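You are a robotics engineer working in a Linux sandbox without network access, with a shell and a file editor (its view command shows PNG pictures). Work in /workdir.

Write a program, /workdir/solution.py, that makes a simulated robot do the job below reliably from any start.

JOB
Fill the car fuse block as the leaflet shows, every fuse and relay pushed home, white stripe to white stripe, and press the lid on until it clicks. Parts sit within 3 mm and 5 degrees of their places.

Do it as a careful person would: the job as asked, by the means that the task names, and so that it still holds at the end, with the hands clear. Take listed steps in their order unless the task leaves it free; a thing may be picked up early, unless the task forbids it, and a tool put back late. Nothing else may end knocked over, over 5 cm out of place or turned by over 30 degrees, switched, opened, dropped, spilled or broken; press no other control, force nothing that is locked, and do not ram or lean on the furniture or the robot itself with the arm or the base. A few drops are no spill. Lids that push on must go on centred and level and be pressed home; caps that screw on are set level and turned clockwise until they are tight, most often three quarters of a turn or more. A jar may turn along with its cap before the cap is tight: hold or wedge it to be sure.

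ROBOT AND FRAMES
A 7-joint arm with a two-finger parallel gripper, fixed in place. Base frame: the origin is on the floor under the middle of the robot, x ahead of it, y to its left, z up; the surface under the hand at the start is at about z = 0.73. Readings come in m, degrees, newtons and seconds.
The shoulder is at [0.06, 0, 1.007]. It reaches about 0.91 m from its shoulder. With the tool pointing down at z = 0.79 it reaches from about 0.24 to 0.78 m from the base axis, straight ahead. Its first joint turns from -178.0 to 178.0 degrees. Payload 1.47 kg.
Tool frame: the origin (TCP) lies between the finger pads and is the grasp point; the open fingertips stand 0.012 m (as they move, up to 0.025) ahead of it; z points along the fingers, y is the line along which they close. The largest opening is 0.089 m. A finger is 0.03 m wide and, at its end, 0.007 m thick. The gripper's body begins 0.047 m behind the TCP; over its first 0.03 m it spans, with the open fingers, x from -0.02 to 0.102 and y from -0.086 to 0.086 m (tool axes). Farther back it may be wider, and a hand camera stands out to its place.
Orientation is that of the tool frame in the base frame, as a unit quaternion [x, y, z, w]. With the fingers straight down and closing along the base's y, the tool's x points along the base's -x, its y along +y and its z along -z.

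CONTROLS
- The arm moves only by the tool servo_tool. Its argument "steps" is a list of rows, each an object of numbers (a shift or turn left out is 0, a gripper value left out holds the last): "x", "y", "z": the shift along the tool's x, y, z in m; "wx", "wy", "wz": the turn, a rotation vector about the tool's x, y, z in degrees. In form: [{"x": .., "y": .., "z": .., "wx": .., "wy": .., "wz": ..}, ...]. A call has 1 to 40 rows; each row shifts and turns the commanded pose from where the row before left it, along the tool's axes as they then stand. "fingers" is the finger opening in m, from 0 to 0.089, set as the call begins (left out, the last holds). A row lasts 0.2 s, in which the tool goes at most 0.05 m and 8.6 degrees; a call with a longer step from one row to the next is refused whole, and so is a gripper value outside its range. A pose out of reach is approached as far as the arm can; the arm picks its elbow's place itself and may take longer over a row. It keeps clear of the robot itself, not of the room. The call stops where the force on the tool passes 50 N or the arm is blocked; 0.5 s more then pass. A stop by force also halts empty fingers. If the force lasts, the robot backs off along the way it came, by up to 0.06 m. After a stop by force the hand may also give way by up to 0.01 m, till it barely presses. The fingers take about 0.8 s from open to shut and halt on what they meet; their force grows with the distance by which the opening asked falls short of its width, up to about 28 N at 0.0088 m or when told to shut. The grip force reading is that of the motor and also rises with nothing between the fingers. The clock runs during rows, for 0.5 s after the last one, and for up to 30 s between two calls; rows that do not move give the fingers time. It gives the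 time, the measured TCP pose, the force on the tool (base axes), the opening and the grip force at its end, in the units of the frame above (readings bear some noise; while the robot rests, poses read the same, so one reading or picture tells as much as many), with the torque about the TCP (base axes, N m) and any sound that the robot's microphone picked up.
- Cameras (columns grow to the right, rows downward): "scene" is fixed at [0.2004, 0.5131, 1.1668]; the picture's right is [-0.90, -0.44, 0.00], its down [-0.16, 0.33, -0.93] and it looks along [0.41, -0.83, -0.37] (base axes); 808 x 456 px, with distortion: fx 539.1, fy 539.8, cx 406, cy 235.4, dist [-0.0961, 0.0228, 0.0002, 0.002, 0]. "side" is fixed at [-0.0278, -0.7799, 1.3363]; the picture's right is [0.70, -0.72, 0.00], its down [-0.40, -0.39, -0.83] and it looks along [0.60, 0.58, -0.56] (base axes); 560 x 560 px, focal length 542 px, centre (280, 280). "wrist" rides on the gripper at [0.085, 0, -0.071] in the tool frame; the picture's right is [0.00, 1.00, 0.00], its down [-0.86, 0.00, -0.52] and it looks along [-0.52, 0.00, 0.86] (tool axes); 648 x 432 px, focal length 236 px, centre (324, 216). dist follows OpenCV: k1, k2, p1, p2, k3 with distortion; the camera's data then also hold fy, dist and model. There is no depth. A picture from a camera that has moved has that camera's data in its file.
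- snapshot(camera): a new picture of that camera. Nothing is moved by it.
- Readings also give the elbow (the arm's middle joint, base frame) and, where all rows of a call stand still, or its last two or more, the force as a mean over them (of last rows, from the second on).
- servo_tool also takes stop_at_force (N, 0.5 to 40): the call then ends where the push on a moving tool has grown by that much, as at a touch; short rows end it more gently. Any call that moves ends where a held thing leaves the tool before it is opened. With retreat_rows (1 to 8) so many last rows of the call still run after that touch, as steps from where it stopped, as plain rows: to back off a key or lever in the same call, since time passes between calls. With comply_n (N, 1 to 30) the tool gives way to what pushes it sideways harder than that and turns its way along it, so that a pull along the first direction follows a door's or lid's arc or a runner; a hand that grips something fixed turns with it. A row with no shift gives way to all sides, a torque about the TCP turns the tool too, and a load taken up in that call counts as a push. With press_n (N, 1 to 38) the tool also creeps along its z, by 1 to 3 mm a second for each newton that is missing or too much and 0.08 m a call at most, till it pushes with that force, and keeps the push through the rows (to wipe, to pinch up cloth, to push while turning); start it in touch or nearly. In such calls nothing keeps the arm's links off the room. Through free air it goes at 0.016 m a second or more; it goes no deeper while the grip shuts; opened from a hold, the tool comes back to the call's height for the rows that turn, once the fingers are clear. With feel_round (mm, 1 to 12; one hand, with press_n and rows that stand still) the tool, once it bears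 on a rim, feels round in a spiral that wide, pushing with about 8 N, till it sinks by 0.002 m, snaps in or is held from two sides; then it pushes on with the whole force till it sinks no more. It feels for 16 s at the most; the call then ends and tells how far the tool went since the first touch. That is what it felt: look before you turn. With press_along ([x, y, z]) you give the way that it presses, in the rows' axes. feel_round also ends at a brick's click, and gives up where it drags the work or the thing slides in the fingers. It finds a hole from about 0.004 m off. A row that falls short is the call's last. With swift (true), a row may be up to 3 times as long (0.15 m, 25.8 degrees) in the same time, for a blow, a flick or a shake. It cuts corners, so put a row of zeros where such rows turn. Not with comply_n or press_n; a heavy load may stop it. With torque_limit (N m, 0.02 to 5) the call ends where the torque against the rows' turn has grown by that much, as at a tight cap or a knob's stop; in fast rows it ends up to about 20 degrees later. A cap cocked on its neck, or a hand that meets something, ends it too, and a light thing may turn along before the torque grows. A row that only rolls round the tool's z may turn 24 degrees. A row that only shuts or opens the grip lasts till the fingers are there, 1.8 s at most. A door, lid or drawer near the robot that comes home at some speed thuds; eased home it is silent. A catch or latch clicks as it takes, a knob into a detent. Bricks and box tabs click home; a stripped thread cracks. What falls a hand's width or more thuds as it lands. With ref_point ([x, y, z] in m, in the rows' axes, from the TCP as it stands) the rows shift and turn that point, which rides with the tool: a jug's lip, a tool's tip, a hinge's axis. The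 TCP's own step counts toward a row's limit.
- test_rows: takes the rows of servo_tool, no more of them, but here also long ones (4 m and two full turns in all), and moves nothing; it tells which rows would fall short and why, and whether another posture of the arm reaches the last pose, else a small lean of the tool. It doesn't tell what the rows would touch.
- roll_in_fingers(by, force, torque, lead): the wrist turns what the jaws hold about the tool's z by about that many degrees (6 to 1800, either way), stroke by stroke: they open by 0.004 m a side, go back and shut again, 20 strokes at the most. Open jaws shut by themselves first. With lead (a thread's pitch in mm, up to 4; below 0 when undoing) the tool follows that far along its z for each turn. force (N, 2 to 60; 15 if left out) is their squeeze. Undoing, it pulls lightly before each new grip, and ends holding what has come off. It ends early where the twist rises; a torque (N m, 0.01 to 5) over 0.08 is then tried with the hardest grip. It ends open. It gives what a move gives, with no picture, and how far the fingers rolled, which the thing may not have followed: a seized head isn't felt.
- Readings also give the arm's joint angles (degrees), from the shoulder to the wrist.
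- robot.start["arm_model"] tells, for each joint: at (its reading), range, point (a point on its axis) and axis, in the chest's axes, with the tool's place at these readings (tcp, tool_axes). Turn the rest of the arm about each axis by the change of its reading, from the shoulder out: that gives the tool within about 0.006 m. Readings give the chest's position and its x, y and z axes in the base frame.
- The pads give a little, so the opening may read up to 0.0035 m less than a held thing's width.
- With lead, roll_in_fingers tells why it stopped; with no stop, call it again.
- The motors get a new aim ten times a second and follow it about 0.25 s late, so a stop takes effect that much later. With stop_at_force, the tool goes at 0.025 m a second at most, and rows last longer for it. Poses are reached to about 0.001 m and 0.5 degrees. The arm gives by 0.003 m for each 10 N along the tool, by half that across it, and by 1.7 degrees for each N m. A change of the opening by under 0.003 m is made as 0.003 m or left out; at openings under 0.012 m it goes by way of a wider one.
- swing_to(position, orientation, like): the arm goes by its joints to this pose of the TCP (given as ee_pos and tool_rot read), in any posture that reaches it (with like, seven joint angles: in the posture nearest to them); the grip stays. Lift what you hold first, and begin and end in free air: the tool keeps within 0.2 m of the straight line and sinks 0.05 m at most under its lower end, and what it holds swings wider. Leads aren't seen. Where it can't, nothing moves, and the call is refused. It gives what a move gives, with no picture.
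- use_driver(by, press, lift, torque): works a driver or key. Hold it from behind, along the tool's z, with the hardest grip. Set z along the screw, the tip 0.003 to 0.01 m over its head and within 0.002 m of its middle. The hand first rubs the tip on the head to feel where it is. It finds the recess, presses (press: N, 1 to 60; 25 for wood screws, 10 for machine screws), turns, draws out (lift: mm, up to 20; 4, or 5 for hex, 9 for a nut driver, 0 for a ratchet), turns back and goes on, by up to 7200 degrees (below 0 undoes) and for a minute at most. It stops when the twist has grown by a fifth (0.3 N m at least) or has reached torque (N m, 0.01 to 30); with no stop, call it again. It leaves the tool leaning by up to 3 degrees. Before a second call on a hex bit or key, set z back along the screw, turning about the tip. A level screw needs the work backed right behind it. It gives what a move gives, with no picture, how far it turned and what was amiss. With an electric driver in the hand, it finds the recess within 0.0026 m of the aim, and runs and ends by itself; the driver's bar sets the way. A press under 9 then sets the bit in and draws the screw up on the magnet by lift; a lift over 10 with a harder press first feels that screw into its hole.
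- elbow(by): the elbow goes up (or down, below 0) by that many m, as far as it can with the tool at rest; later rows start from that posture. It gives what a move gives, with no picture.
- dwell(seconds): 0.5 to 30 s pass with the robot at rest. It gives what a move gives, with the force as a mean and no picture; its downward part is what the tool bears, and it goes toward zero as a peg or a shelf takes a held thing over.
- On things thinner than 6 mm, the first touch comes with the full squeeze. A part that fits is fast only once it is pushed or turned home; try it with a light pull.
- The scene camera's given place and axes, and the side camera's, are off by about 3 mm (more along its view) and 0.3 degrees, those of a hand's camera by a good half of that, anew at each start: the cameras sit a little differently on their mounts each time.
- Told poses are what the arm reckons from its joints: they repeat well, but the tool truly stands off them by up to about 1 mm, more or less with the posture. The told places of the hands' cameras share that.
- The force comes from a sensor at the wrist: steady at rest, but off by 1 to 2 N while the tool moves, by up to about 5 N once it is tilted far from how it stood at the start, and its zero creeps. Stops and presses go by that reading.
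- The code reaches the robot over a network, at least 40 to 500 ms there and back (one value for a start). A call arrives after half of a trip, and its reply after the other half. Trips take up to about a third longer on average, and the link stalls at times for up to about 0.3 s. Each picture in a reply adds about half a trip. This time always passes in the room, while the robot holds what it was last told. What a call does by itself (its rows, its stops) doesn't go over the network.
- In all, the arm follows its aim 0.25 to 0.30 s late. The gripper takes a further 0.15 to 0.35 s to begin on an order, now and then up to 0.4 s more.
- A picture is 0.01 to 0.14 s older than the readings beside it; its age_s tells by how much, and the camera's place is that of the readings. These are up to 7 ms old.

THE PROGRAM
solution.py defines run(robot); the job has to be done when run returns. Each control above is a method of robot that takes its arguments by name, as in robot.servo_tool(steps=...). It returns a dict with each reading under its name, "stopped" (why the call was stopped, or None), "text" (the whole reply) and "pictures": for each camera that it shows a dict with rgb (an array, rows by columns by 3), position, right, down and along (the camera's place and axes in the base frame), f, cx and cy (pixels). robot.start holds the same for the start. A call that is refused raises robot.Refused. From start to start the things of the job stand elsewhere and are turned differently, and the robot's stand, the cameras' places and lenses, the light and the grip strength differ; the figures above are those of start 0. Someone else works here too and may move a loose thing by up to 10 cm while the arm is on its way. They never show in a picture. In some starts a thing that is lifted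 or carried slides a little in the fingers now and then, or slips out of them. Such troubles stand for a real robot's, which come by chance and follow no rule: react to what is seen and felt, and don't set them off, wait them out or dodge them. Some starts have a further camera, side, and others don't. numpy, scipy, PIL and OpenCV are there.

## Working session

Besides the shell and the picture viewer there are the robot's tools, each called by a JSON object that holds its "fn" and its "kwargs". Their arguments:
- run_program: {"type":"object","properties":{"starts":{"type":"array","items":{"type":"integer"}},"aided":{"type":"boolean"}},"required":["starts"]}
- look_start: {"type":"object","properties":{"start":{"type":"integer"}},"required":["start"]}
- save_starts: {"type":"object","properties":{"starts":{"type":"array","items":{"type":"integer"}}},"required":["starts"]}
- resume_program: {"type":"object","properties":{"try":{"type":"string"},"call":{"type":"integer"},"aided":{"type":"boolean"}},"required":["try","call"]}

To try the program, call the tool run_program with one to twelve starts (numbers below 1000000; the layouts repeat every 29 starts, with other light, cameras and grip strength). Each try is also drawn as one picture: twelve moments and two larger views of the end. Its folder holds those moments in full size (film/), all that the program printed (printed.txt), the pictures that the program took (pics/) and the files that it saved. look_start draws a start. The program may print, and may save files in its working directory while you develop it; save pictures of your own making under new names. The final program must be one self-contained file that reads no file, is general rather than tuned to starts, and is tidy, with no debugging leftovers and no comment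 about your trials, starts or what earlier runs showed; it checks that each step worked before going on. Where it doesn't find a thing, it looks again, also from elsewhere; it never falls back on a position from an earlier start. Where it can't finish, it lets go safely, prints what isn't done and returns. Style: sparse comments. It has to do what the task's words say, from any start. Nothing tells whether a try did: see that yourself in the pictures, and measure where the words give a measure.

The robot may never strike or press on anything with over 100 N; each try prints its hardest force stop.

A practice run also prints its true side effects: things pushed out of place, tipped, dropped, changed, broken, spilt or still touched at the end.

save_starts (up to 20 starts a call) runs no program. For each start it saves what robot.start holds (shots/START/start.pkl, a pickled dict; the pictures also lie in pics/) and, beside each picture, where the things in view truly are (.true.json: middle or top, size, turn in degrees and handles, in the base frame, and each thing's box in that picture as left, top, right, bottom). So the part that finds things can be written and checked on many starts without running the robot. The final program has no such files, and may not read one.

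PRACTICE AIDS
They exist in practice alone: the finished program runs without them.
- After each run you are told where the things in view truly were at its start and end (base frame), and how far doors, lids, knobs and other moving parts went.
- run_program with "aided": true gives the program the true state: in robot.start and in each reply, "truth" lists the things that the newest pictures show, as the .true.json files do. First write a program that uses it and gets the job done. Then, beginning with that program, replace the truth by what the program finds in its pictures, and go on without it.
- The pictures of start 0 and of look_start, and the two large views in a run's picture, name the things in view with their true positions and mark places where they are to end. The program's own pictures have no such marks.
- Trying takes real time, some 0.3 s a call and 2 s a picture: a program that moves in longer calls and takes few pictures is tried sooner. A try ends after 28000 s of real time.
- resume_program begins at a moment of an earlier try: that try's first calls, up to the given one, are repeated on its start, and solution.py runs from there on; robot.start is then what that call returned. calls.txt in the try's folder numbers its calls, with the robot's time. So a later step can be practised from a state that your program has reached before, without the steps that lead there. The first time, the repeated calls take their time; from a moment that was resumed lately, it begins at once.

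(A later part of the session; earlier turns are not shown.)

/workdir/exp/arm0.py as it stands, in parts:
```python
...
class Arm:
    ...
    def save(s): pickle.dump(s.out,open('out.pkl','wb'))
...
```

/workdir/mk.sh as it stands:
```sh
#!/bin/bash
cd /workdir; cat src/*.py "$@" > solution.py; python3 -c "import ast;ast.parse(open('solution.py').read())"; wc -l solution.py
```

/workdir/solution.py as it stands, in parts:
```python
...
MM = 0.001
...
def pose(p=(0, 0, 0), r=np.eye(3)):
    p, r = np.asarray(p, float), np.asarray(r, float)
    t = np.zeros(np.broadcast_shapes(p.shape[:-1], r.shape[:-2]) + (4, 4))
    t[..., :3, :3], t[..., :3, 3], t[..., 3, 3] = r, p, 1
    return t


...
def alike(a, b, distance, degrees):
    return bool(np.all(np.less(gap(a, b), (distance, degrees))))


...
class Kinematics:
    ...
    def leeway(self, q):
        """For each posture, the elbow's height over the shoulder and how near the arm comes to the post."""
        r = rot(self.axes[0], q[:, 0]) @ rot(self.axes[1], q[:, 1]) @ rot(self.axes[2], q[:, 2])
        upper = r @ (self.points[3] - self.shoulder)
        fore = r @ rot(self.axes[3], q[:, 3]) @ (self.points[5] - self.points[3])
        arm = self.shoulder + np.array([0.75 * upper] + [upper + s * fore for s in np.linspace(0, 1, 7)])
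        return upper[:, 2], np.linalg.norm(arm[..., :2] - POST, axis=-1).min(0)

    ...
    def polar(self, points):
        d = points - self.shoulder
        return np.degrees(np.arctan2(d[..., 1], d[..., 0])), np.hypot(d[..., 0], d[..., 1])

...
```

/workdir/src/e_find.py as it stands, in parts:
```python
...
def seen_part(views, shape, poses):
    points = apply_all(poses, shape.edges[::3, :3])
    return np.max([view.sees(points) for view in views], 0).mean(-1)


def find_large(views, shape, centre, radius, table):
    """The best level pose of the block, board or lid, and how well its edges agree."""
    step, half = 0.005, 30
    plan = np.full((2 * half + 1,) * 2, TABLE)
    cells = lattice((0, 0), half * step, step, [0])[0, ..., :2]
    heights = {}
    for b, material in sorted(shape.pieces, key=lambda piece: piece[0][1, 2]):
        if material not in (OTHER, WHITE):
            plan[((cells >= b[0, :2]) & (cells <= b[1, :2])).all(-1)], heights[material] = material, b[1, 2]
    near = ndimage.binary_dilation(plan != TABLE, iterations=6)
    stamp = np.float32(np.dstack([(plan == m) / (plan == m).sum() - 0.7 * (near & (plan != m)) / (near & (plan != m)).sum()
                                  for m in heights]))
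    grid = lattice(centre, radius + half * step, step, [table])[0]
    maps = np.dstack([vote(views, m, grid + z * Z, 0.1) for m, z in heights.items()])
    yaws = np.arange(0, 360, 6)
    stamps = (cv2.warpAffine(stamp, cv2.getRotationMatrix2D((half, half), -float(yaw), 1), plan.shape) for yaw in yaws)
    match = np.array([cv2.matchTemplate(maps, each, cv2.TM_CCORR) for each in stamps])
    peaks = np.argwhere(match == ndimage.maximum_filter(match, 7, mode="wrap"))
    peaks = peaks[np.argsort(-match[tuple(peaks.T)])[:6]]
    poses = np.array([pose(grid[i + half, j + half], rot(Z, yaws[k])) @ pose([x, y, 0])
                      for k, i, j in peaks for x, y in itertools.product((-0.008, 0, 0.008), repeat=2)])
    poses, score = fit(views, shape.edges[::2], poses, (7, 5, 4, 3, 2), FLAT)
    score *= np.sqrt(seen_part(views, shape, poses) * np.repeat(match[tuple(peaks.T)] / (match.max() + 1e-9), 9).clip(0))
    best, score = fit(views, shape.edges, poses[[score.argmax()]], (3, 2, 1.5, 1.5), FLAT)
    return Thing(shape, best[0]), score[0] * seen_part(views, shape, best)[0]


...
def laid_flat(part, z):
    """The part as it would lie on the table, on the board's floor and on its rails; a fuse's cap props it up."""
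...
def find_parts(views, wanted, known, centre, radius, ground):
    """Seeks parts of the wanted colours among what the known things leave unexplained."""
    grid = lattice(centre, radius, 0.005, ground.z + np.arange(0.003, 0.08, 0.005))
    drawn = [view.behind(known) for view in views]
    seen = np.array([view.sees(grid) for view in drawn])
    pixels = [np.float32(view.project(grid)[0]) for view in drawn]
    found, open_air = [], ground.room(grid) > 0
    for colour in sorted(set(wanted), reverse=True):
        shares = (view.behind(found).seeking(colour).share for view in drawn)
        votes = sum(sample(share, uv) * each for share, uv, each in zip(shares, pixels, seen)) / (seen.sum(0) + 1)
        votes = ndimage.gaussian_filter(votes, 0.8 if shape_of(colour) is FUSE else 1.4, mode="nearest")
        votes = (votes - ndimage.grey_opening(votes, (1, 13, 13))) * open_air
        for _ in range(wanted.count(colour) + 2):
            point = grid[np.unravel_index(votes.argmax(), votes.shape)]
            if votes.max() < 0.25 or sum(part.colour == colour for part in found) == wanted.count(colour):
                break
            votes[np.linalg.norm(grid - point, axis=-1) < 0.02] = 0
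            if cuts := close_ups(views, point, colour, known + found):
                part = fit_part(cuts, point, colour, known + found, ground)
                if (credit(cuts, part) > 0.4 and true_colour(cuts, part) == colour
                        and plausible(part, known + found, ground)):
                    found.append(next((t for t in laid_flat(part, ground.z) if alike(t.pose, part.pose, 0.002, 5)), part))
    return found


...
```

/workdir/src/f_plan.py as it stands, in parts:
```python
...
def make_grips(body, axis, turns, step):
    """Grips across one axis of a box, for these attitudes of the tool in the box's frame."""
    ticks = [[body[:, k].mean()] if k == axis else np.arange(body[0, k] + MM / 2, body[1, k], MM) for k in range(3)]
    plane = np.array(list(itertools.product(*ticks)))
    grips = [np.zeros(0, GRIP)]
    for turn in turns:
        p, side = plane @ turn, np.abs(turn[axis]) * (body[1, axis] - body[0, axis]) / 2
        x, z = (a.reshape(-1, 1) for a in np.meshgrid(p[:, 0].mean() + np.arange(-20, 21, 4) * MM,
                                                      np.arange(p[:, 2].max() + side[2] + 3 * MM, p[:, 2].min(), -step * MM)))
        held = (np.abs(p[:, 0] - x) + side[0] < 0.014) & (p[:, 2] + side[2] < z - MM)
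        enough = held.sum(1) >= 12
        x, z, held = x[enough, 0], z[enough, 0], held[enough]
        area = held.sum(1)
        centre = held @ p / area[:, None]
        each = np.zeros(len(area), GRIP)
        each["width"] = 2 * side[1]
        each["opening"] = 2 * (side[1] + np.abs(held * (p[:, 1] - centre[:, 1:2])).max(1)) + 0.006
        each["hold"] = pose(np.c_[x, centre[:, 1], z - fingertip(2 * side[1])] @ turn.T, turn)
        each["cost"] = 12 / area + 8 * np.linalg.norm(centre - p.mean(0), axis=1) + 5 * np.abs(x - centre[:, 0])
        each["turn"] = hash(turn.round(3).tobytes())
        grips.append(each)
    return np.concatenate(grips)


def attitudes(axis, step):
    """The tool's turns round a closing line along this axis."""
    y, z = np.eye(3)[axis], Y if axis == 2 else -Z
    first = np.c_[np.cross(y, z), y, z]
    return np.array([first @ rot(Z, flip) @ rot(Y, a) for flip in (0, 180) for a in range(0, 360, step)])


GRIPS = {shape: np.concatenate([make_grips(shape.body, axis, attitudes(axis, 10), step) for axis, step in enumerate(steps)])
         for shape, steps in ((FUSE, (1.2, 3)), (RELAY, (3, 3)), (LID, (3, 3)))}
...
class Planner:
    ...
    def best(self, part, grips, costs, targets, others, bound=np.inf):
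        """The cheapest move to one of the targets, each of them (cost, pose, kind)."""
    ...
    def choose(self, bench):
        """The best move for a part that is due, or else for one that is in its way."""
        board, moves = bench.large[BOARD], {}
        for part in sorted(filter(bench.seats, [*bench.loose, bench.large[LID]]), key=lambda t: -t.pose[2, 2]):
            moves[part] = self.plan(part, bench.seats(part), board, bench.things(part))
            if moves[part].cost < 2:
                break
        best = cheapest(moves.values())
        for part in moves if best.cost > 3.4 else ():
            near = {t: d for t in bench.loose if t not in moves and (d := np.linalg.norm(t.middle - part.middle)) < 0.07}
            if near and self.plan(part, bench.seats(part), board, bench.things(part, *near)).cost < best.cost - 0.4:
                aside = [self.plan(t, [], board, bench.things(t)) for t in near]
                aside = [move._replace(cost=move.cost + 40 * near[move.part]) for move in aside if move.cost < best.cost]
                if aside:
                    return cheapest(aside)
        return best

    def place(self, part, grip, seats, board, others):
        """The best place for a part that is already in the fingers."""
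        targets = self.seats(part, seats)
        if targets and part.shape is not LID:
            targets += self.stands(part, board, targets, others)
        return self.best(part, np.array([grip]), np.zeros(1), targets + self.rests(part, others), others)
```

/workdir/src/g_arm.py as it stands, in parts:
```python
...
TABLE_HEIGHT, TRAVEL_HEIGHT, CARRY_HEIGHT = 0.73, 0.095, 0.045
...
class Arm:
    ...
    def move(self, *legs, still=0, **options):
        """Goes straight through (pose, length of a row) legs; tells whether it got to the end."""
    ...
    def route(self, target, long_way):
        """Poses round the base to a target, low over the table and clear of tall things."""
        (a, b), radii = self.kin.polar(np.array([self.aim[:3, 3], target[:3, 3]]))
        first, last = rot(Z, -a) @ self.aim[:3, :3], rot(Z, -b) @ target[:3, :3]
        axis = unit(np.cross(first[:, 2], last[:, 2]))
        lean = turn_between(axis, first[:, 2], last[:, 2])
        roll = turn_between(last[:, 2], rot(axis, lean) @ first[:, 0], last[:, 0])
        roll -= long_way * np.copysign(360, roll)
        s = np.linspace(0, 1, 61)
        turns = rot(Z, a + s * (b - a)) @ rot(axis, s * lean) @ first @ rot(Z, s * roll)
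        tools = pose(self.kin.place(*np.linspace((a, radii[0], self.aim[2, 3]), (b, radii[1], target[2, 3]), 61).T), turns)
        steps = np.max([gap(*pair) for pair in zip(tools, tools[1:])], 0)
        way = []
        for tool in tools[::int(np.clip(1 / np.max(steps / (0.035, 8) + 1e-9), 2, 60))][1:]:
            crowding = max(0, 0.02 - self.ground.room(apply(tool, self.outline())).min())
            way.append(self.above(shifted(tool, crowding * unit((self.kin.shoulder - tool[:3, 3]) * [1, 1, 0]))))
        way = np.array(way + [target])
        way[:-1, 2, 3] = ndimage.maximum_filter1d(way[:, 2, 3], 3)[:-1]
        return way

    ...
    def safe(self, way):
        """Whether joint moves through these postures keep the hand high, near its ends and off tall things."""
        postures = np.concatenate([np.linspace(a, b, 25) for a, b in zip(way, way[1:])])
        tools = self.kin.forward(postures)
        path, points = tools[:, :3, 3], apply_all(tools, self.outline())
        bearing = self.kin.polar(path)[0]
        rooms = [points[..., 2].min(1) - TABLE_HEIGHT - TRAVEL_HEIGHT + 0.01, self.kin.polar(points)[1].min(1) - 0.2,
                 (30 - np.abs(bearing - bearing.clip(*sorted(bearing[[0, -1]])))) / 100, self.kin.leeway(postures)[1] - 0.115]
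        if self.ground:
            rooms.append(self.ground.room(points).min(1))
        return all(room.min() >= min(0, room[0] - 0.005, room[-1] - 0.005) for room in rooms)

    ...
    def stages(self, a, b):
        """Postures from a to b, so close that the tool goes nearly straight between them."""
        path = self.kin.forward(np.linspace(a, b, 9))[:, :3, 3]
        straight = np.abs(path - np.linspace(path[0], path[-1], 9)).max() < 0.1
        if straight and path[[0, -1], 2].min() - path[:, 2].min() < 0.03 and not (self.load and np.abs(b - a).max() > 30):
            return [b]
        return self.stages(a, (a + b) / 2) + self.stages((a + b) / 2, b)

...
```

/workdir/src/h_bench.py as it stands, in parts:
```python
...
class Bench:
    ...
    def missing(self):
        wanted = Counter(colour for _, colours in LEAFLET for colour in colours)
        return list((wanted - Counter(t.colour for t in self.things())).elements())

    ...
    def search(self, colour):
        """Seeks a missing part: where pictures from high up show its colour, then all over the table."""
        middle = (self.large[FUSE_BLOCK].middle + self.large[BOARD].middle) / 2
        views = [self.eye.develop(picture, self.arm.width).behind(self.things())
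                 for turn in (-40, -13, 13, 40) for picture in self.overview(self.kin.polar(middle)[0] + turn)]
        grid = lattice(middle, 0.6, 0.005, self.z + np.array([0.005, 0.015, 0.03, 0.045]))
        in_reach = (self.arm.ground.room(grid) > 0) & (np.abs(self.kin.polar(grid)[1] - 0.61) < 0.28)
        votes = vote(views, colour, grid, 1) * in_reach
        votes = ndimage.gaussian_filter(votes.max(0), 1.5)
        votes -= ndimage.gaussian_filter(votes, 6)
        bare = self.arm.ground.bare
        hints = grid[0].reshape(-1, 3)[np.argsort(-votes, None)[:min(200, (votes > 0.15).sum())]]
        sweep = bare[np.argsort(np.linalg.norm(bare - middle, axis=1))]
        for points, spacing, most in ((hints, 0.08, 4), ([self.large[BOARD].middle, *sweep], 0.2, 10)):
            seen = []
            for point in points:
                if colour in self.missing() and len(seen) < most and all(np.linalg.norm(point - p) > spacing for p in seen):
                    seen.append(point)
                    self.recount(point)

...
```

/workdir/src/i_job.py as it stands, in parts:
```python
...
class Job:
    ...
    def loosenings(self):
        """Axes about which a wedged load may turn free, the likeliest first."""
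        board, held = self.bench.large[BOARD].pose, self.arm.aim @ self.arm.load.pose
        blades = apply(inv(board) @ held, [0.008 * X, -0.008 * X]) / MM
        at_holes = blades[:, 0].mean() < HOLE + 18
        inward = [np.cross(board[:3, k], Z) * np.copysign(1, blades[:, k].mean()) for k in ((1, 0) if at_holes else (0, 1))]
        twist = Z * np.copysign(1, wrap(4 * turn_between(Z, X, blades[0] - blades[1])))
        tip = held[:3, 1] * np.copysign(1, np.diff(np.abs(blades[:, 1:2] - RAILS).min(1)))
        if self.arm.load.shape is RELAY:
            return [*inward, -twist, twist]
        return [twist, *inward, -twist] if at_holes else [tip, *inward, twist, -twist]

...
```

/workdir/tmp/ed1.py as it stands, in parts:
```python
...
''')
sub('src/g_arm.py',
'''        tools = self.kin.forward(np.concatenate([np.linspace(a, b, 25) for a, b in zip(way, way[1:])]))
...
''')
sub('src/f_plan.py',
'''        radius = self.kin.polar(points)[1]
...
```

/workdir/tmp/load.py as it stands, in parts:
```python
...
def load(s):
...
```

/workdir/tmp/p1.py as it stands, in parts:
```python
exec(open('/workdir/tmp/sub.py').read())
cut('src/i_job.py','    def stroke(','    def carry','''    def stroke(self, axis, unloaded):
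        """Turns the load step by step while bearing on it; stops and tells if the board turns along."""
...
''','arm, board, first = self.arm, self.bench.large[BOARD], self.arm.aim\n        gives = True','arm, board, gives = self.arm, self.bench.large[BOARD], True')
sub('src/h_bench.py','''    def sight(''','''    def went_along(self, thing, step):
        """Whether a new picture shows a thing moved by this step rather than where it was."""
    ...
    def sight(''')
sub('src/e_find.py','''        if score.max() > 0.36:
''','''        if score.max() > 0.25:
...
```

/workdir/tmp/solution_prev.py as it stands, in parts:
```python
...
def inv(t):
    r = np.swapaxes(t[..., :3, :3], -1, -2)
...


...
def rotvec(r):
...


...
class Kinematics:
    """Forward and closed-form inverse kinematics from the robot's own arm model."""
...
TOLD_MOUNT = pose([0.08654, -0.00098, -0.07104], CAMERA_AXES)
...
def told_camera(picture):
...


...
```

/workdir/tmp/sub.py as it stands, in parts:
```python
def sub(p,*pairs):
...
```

```bash
cd /workdir && python3 - <<'EOF'
exec(open('/workdir/tmp/sub.py').read())
sub('src/e_find.py',
'''    stamp = np.float32(np.dstack([(plan == m) / (plan == m).sum() - 0.7 * (near & (plan != m)) / (near & (plan != m)).sum()
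                                  for m in heights]))
''','''    masks = [(plan == m, near & (plan != m)) for m in heights]
    stamp = np.float32(np.dstack([inside / inside.sum() - 0.7 * outside / outside.sum() for inside, outside in masks]))
''',
'''    score *= np.sqrt(seen_part(views, shape, poses) * np.repeat(match[tuple(peaks.T)] / (match.max() + 1e-9), 9).clip(0))
''','''    likeness = np.repeat(match[tuple(peaks.T)] / (match.max() + 1e-9), 9).clip(0)
    score *= np.sqrt(seen_part(views, shape, poses) * likeness)
''',
'''                    found.append(next((t for t in laid_flat(part, ground.z) if alike(t.pose, part.pose, 0.002, 5)), part))
''','''                    flat = (t for t in laid_flat(part, ground.z) if alike(t.pose, part.pose, 0.002, 5))
                    found.append(next(flat, part))
''')
sub('src/f_plan.py',
'''        x, z = (a.reshape(-1, 1) for a in np.meshgrid(p[:, 0].mean() + np.arange(-20, 21, 4) * MM,
                                                      np.arange(p[:, 2].max() + side[2] + 3 * MM, p[:, 2].min(), -step * MM)))
''','''        depths = np.arange(p[:, 2].max() + side[2] + 3 * MM, p[:, 2].min(), -step * MM)
        x, z = (a.reshape(-1, 1) for a in np.meshgrid(p[:, 0].mean() + np.arange(-20, 21, 4) * MM, depths))
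''',
'''np.concatenate([make_grips(shape.body, axis, attitudes(axis, 10), step) for axis, step in enumerate(steps)])''',
'''np.concatenate([make_grips(shape.body, k, attitudes(k, 10), step) for k, step in enumerate(steps)])''',
'''            near = {t: d for t in bench.loose if t not in moves and (d := np.linalg.norm(t.middle - part.middle)) < 0.07}
''','''            far = {t: np.linalg.norm(t.middle - part.middle) for t in bench.loose if t not in moves}
            near = [t for t in far if far[t] < 0.07]
''',
'''                aside = [move._replace(cost=move.cost + 40 * near[move.part]) for move in aside if move.cost < best.cost]
''','''                aside = [m._replace(cost=m.cost + 40 * far[m.part]) for m in aside if m.cost < best.cost]
''')
sub('src/g_arm.py',
'''        tools = pose(self.kin.place(*np.linspace((a, radii[0], self.aim[2, 3]), (b, radii[1], target[2, 3]), 61).T), turns)
''','''        places = np.linspace((a, radii[0], self.aim[2, 3]), (b, radii[1], target[2, 3]), len(s))
        tools = pose(self.kin.place(*places.T), turns)
''',
'''        rooms = [points[..., 2].min(1) - TABLE_HEIGHT - TRAVEL_HEIGHT + 0.01, self.kin.polar(points)[1].min(1) - 0.2,
                 (30 - np.abs(bearing - bearing.clip(*sorted(bearing[[0, -1]])))) / 100, self.kin.leeway(postures)[1] - 0.115]
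''','''        rooms = [points[..., 2].min(1) - TABLE_HEIGHT - TRAVEL_HEIGHT + 0.01,
                 self.kin.polar(points)[1].min(1) - 0.2,
                 (30 - np.abs(bearing - bearing.clip(*sorted(bearing[[0, -1]])))) / 100,
                 self.kin.leeway(postures)[1] - 0.115]
''',
'''        if straight and path[[0, -1], 2].min() - path[:, 2].min() < 0.03 and not (self.load and np.abs(b - a).max() > 30):
''','''        level = path[[0, -1], 2].min() - path[:, 2].min() < 0.03
        if straight and level and not (self.load and np.abs(b - a).max() > 30):
''')
sub('src/h_bench.py',
'''                if colour in self.missing() and len(seen) < most and all(np.linalg.norm(point - p) > spacing for p in seen):
''','''                if colour not in self.missing() or len(seen) == most:
                    break
                if all(np.linalg.norm(point - p) > spacing for p in seen):
''')
sub('src/i_job.py',
'''        inward = [np.cross(board[:3, k], Z) * np.copysign(1, blades[:, k].mean()) for k in ((1, 0) if at_holes else (0, 1))]
''','''        inward = [np.cross(board[:3, k], Z) * np.copysign(1, blades[:, k].mean())
                  for k in ((1, 0) if at_holes else (0, 1))]
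''')
EOF
awk 'length>120{print FILENAME":"FNR": "length}' src/*.py; ./mk.sh; python3 -m pyflakes solution.py 2>&1 | head; python3 - <<'EOF'
import re,ast
s=open('/workdir/solution.py').read()
t=ast.parse(s)
names=[n.name for n in ast.walk(t) if isinstance(n,(ast.FunctionDef,ast.ClassDef))]+[x.id for n in t.body if isinstance(n,ast.Assign) for tg in n.targets for x in ast.walk(tg) if isinstance(x,ast.Name)]
print([n for n in set(names) if len(re.findall(r'\b'+n+r'\b',s))<2])
EOF
```

```text
1866 solution.py
python3.13: No module named pyflakes
['run']
```

{"fn": "save_starts", "kwargs": {"starts": [1001,2002,3003,4004,5005,6006,7007,8008,90009,100010,200011,300012,400013,500014,600015,700016,800017,900018,950019,999020]}}

```text
shots/1001: start.pkl, pics/000_scene.true.json, pics/000_wrist.true.json, pics/000_side.true.json
shots/2002: start.pkl, pics/000_scene.true.json, pics/000_wrist.true.json, pics/000_side.true.json
shots/3003: start.pkl, pics/000_scene.true.json, pics/000_wrist.true.json, pics/000_side.true.json
shots/4004: start.pkl, pics/000_scene.true.json, pics/000_wrist.true.json, pics/000_side.true.json
shots/5005: start.pkl, pics/000_scene.true.json, pics/000_wrist.true.json, pics/000_side.true.json
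shots/6006: start.pkl, pics/000_scene.true.json, pics/000_wrist.true.json, pics/000_side.true.json
shots/7007: start.pkl, pics/000_scene.true.json, pics/000_wrist.true.json, pics/000_side.true.json
shots/8008: start.pkl, pics/000_scene.true.json, pics/000_wrist.true.json, pics/000_side.true.json
shots/90009: start.pkl, pics/000_scene.true.json, pics/000_wrist.true.json, pics/000_side.true.json
shots/100010: start.pkl, pics/000_scene.true.json, pics/000_wrist.true.json, pics/000_side.true.json
shots/200011: start.pkl, pics/000_scene.true.json, pics/000_wrist.true.json, pics/000_side.true.json
shots/300012: start.pkl, pics/000_scene.true.json, pics/000_wrist.true.json, pics/000_side.true.json
shots/400013: start.pkl, pics/000_scene.true.json, pics/000_wrist.true.json, pics/000_side.true.json
shots/500014: start.pkl, pics/000_scene.true.json, pics/000_wrist.true.json, pics/000_side.true.json
shots/600015: start.pkl, pics/000_scene.true.json, pics/000_wrist.true.json, pics/000_side.true.json
shots/700016: start.pkl, pics/000_scene.true.json, pics/000_wrist.true.json, pics/000_side.true.json
shots/800017: start.pkl, pics/000_scene.true.json, pics/000_wrist.true.json, pics/000_side.true.json
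shots/900018: start.pkl, pics/000_scene.true.json, pics/000_wrist.true.json, pics/000_side.true.json
shots/950019: start.pkl, pics/000_scene.true.json, pics/000_wrist.true.json, pics/000_side.true.json
shots/999020: start.pkl, pics/000_scene.true.json, pics/000_wrist.true.json, pics/000_side.true.json
```

```bash
cd /workdir && cat > tmp/t50.py <<'EOF'
exec(open('/workdir/tmp/load.py').read())
import json,glob
from PIL import Image
S=[1001, 2002, 3003, 4004, 5005, 6006, 7007, 8008, 90009, 100010, 200011, 300012, 400013, 500014, 600015, 700016, 800017, 900018, 950019, 999020]
ims=[]
for s in S:
    st=pickle.load(open(f'/workdir/shots/{s}/start.pkl','rb')); s0=pickle.load(open(f'/workdir/shots/{s%29}/start.pkl','rb'))
    tool=pose(st['ee_pos'],Rotation.from_quat(st['tool_rot']).as_matrix()); p=st['pictures']['wrist']
    d=inv(TOLD_MOUNT)@inv(tool)@told_camera(p)
    kin=Kinematics(st); sc=st['pictures']['scene']; at,al=np.array(sc['position']),np.array(sc['along'])
    b=kin.polar(at+al*(.73-at[2])/al[2])[0]
    T={}
    for f in glob.glob(f'/workdir/shots/{s}/pics/*.true.json'):
        j=json.load(open(f)); j=j['things'] if isinstance(j,dict) and 'things' in j else j
        for t in j: T[t['name']]=t
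    blk=T.get('car fuse block'); 
    print(s,s%29,(d[:3,3]*1000).round(1),np.degrees(rotvec(d[:3,:3])).round(1),round(p['f']),p['rgb'].shape,np.round(st['chest position'],3),np.round(s0['chest position'],3),'scene off',blk and round(b-kin.polar(np.array(blk['centre']))[0]),np.round(np.array(sc['position'])-s0['pictures']['scene']['position'],2))
    ims.append(cv2.resize(sc['rgb'],(400,240)))
Image.fromarray(np.vstack([np.hstack(ims[i:i+4]) for i in range(0,20,4)])).save('/workdir/tmp/m.png')
EOF
python3 tmp/t50.py
```

```text
1001 15 [ 0.1  0.  -0.2] [ 0.1 -0.1  0. ] 236 (432, 648, 3) [-0.   -0.    1.01] [-0.    0.    1.01] scene off 30 [ 1.54 -1.04  0.12]
2002 1 [-0. -0. -0.] [0.1 0.  0. ] 236 (432, 648, 3) [-0.   -0.    1.01] [-0.   -0.    1.01] scene off -14 [-0.29 -0.12  0.02]
3003 16 [ 0.2 -0.2 -0. ] [-0.   0.1  0.1] 236 (432, 648, 3) [ 0.   -0.    1.01] [ 0.   -0.    1.01] scene off -3 [-0.42 -0.33  0.3 ]
4004 2 [ 0.  -0.  -0.2] [ 0.1  0.1 -0. ] 236 (432, 648, 3) [ 0.   -0.    1.01] [ 0.   -0.    1.01] scene off 7 [-1.48  0.61  0.13]
5005 17 [-0.  -0.1  0.2] [-0.  -0.1  0. ] 236 (432, 648, 3) [ 0.   -0.    1.01] [-0.    0.    1.01] scene off -5 [0.47 0.18 0.1 ]
6006 3 [-0.3  0.1 -0.1] [ 0.   0.  -0.1] 236 (432, 648, 3) [0.   0.   1.01] [-0.    0.    1.01] scene off -6 [ 0.23 -0.15 -0.32]
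7007 18 [ 0.1  0.  -0.2] [ 0.1 -0.1 -0.1] 236 (432, 648, 3) [-0.   -0.    1.01] [0.   0.   1.01] scene off -7 [ 0.1  -0.37 -0.04]
8008 4 [0.1 0.2 0. ] [ 0.1  0.  -0.1] 236 (432, 648, 3) [0.   0.   1.01] [-0.   -0.    1.01] scene off -12 [-0.19  0.3   0.28]
90009 22 [ 0.   0.3 -0. ] [ 0.  -0.1  0. ] 236 (432, 648, 3) [0.   0.   1.01] [ 0.   -0.    1.01] scene off 35 [-0.33 -0.23  0.08]
100010 18 [0.3 0.2 0.1] [ 0.1 -0.1  0. ] 236 (432, 648, 3) [-0.    0.    1.01] [0.   0.   1.01] scene off -11 [ 0.19  0.09 -0.18]
200011 27 [ 0.1  0.2 -0.2] [0.1 0.1 0.1] 236 (432, 648, 3) [-0.   -0.    1.01] [-0.    0.    1.01] scene off -4 [ 0.39  0.09 -0.09]
300012 7 [-0.2  0.   0.1] [-0.   0.1  0.1] 236 (432, 648, 3) [-0.    0.    1.01] [-0.   -0.    1.01] scene off 27 [ 0.81 -1.2  -0.01]
400013 16 [-0.   0.  -0.2] [ 0.1 -0.1  0.1] 236 (432, 648, 3) [0.   0.   1.01] [ 0.   -0.    1.01] scene off -12 [-0.16 -0.09  0.04]
500014 25 [-0.2  0.1 -0. ] [ 0.  -0.1  0.1] 236 (432, 648, 3) [-0.   -0.    1.01] [0.   0.   1.01] scene off 4 [-0.11 -0.1   0.06]
600015 5 [ 0.1 -0.3 -0. ] [ 0. -0.  0.] 236 (432, 648, 3) [-0.    0.    1.01] [-0.    0.    1.01] scene off -5 [-0.13  0.01 -0.08]
700016 14 [-0.3 -0.6  0.1] [0.1 0.  0.1] 236 (432, 648, 3) [-0.   -0.    1.01] [-0.    0.    1.01] scene off 36 [-0.1  -0.03 -0.07]
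800017 23 [ 0.1 -0.1 -0.1] [-0. -0. -0.] 236 (432, 648, 3) [ 0.   -0.    1.01] [-0.   -0.    1.01] scene off 47 [ 0.09  0.08 -0.11]
900018 3 [ 0.1 -0.   0.2] [ 0.1  0.  -0.1] 236 (432, 648, 3) [-0.   -0.    1.01] [-0.    0.    1.01] scene off -2 [ 0.24 -0.16 -0.26]
950019 8 [ 0.1  0.2 -0. ] [ 0.1 -0.  -0.1] 236 (432, 648, 3) [-0.    0.    1.01] [-0.    0.    1.01] scene off 50 [ 0.08 -0.05 -0.08]
999020 28 [0.  0.  0.1] [-0. -0. -0.] 236 (432, 648, 3) [0.   0.   1.01] [-0.    0.    1.01] scene off -3 [-0.04 -0.44 -0.18]
```

View /workdir/tmp/m.png

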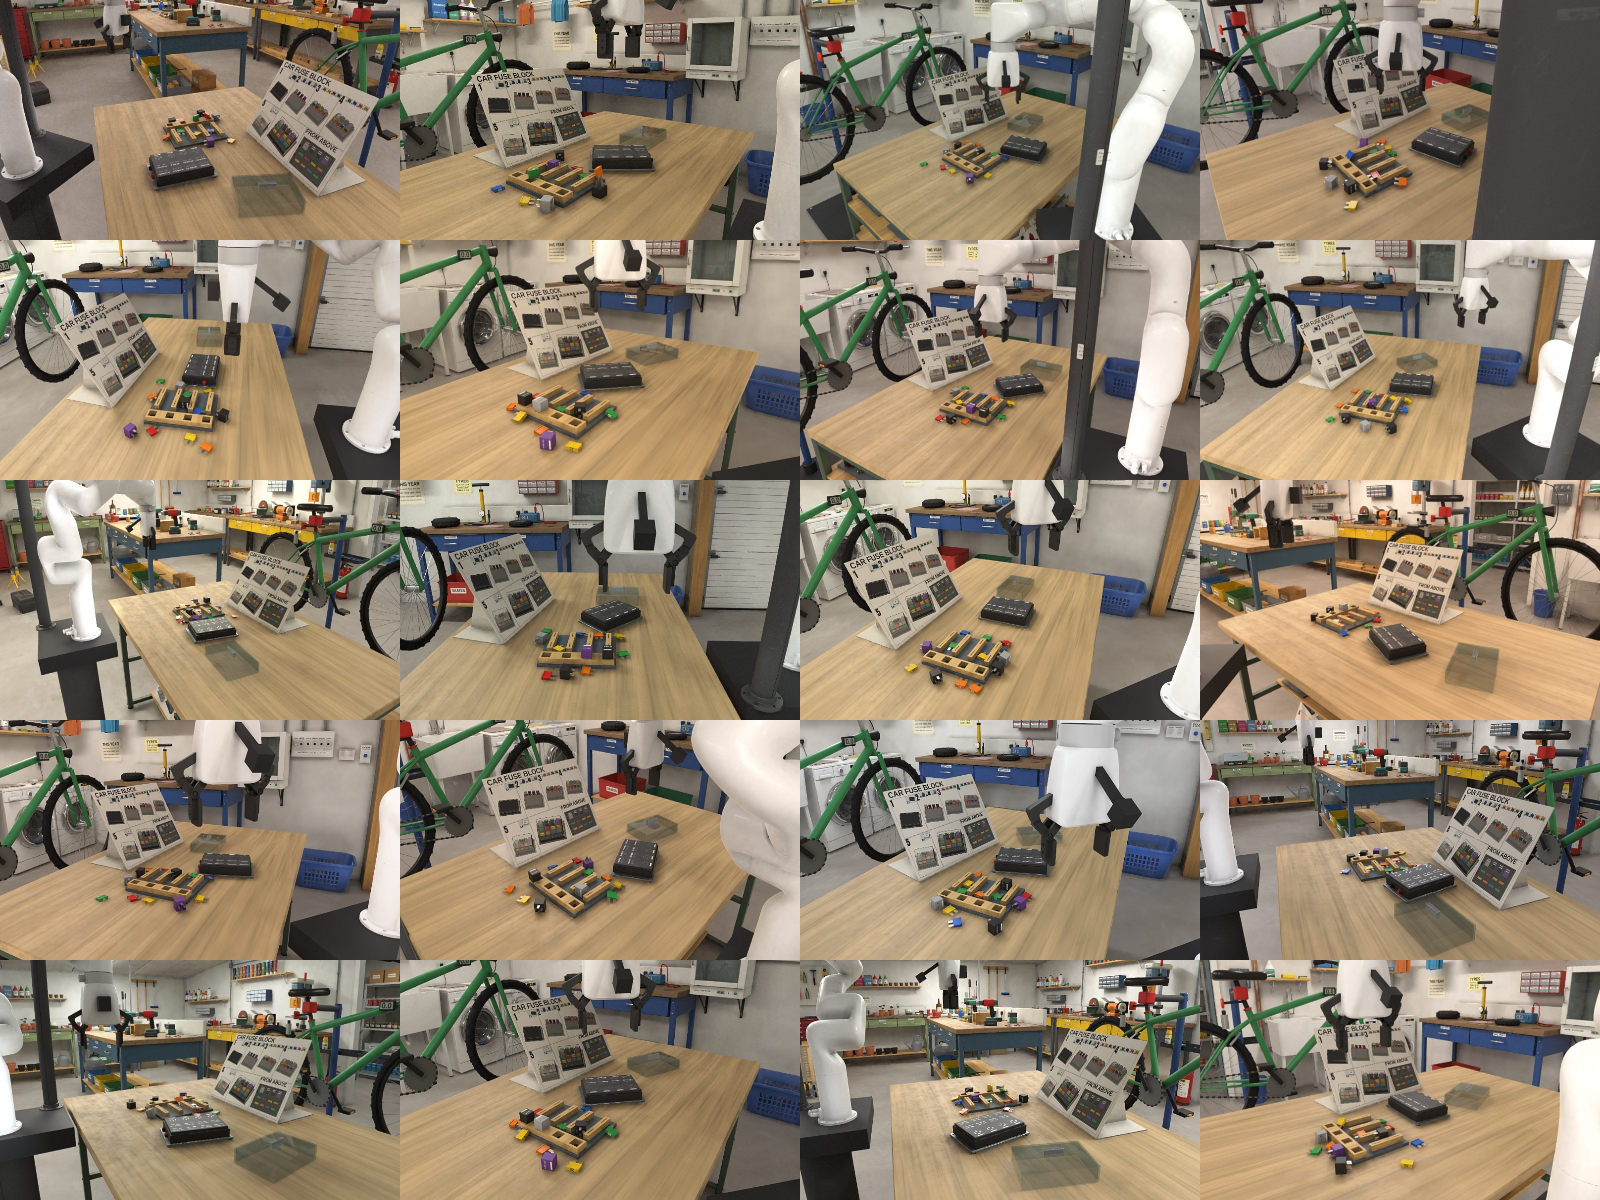

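```bash
cd /workdir; ./mk.sh exp/dev.py
```

```text
1933 solution.py
```

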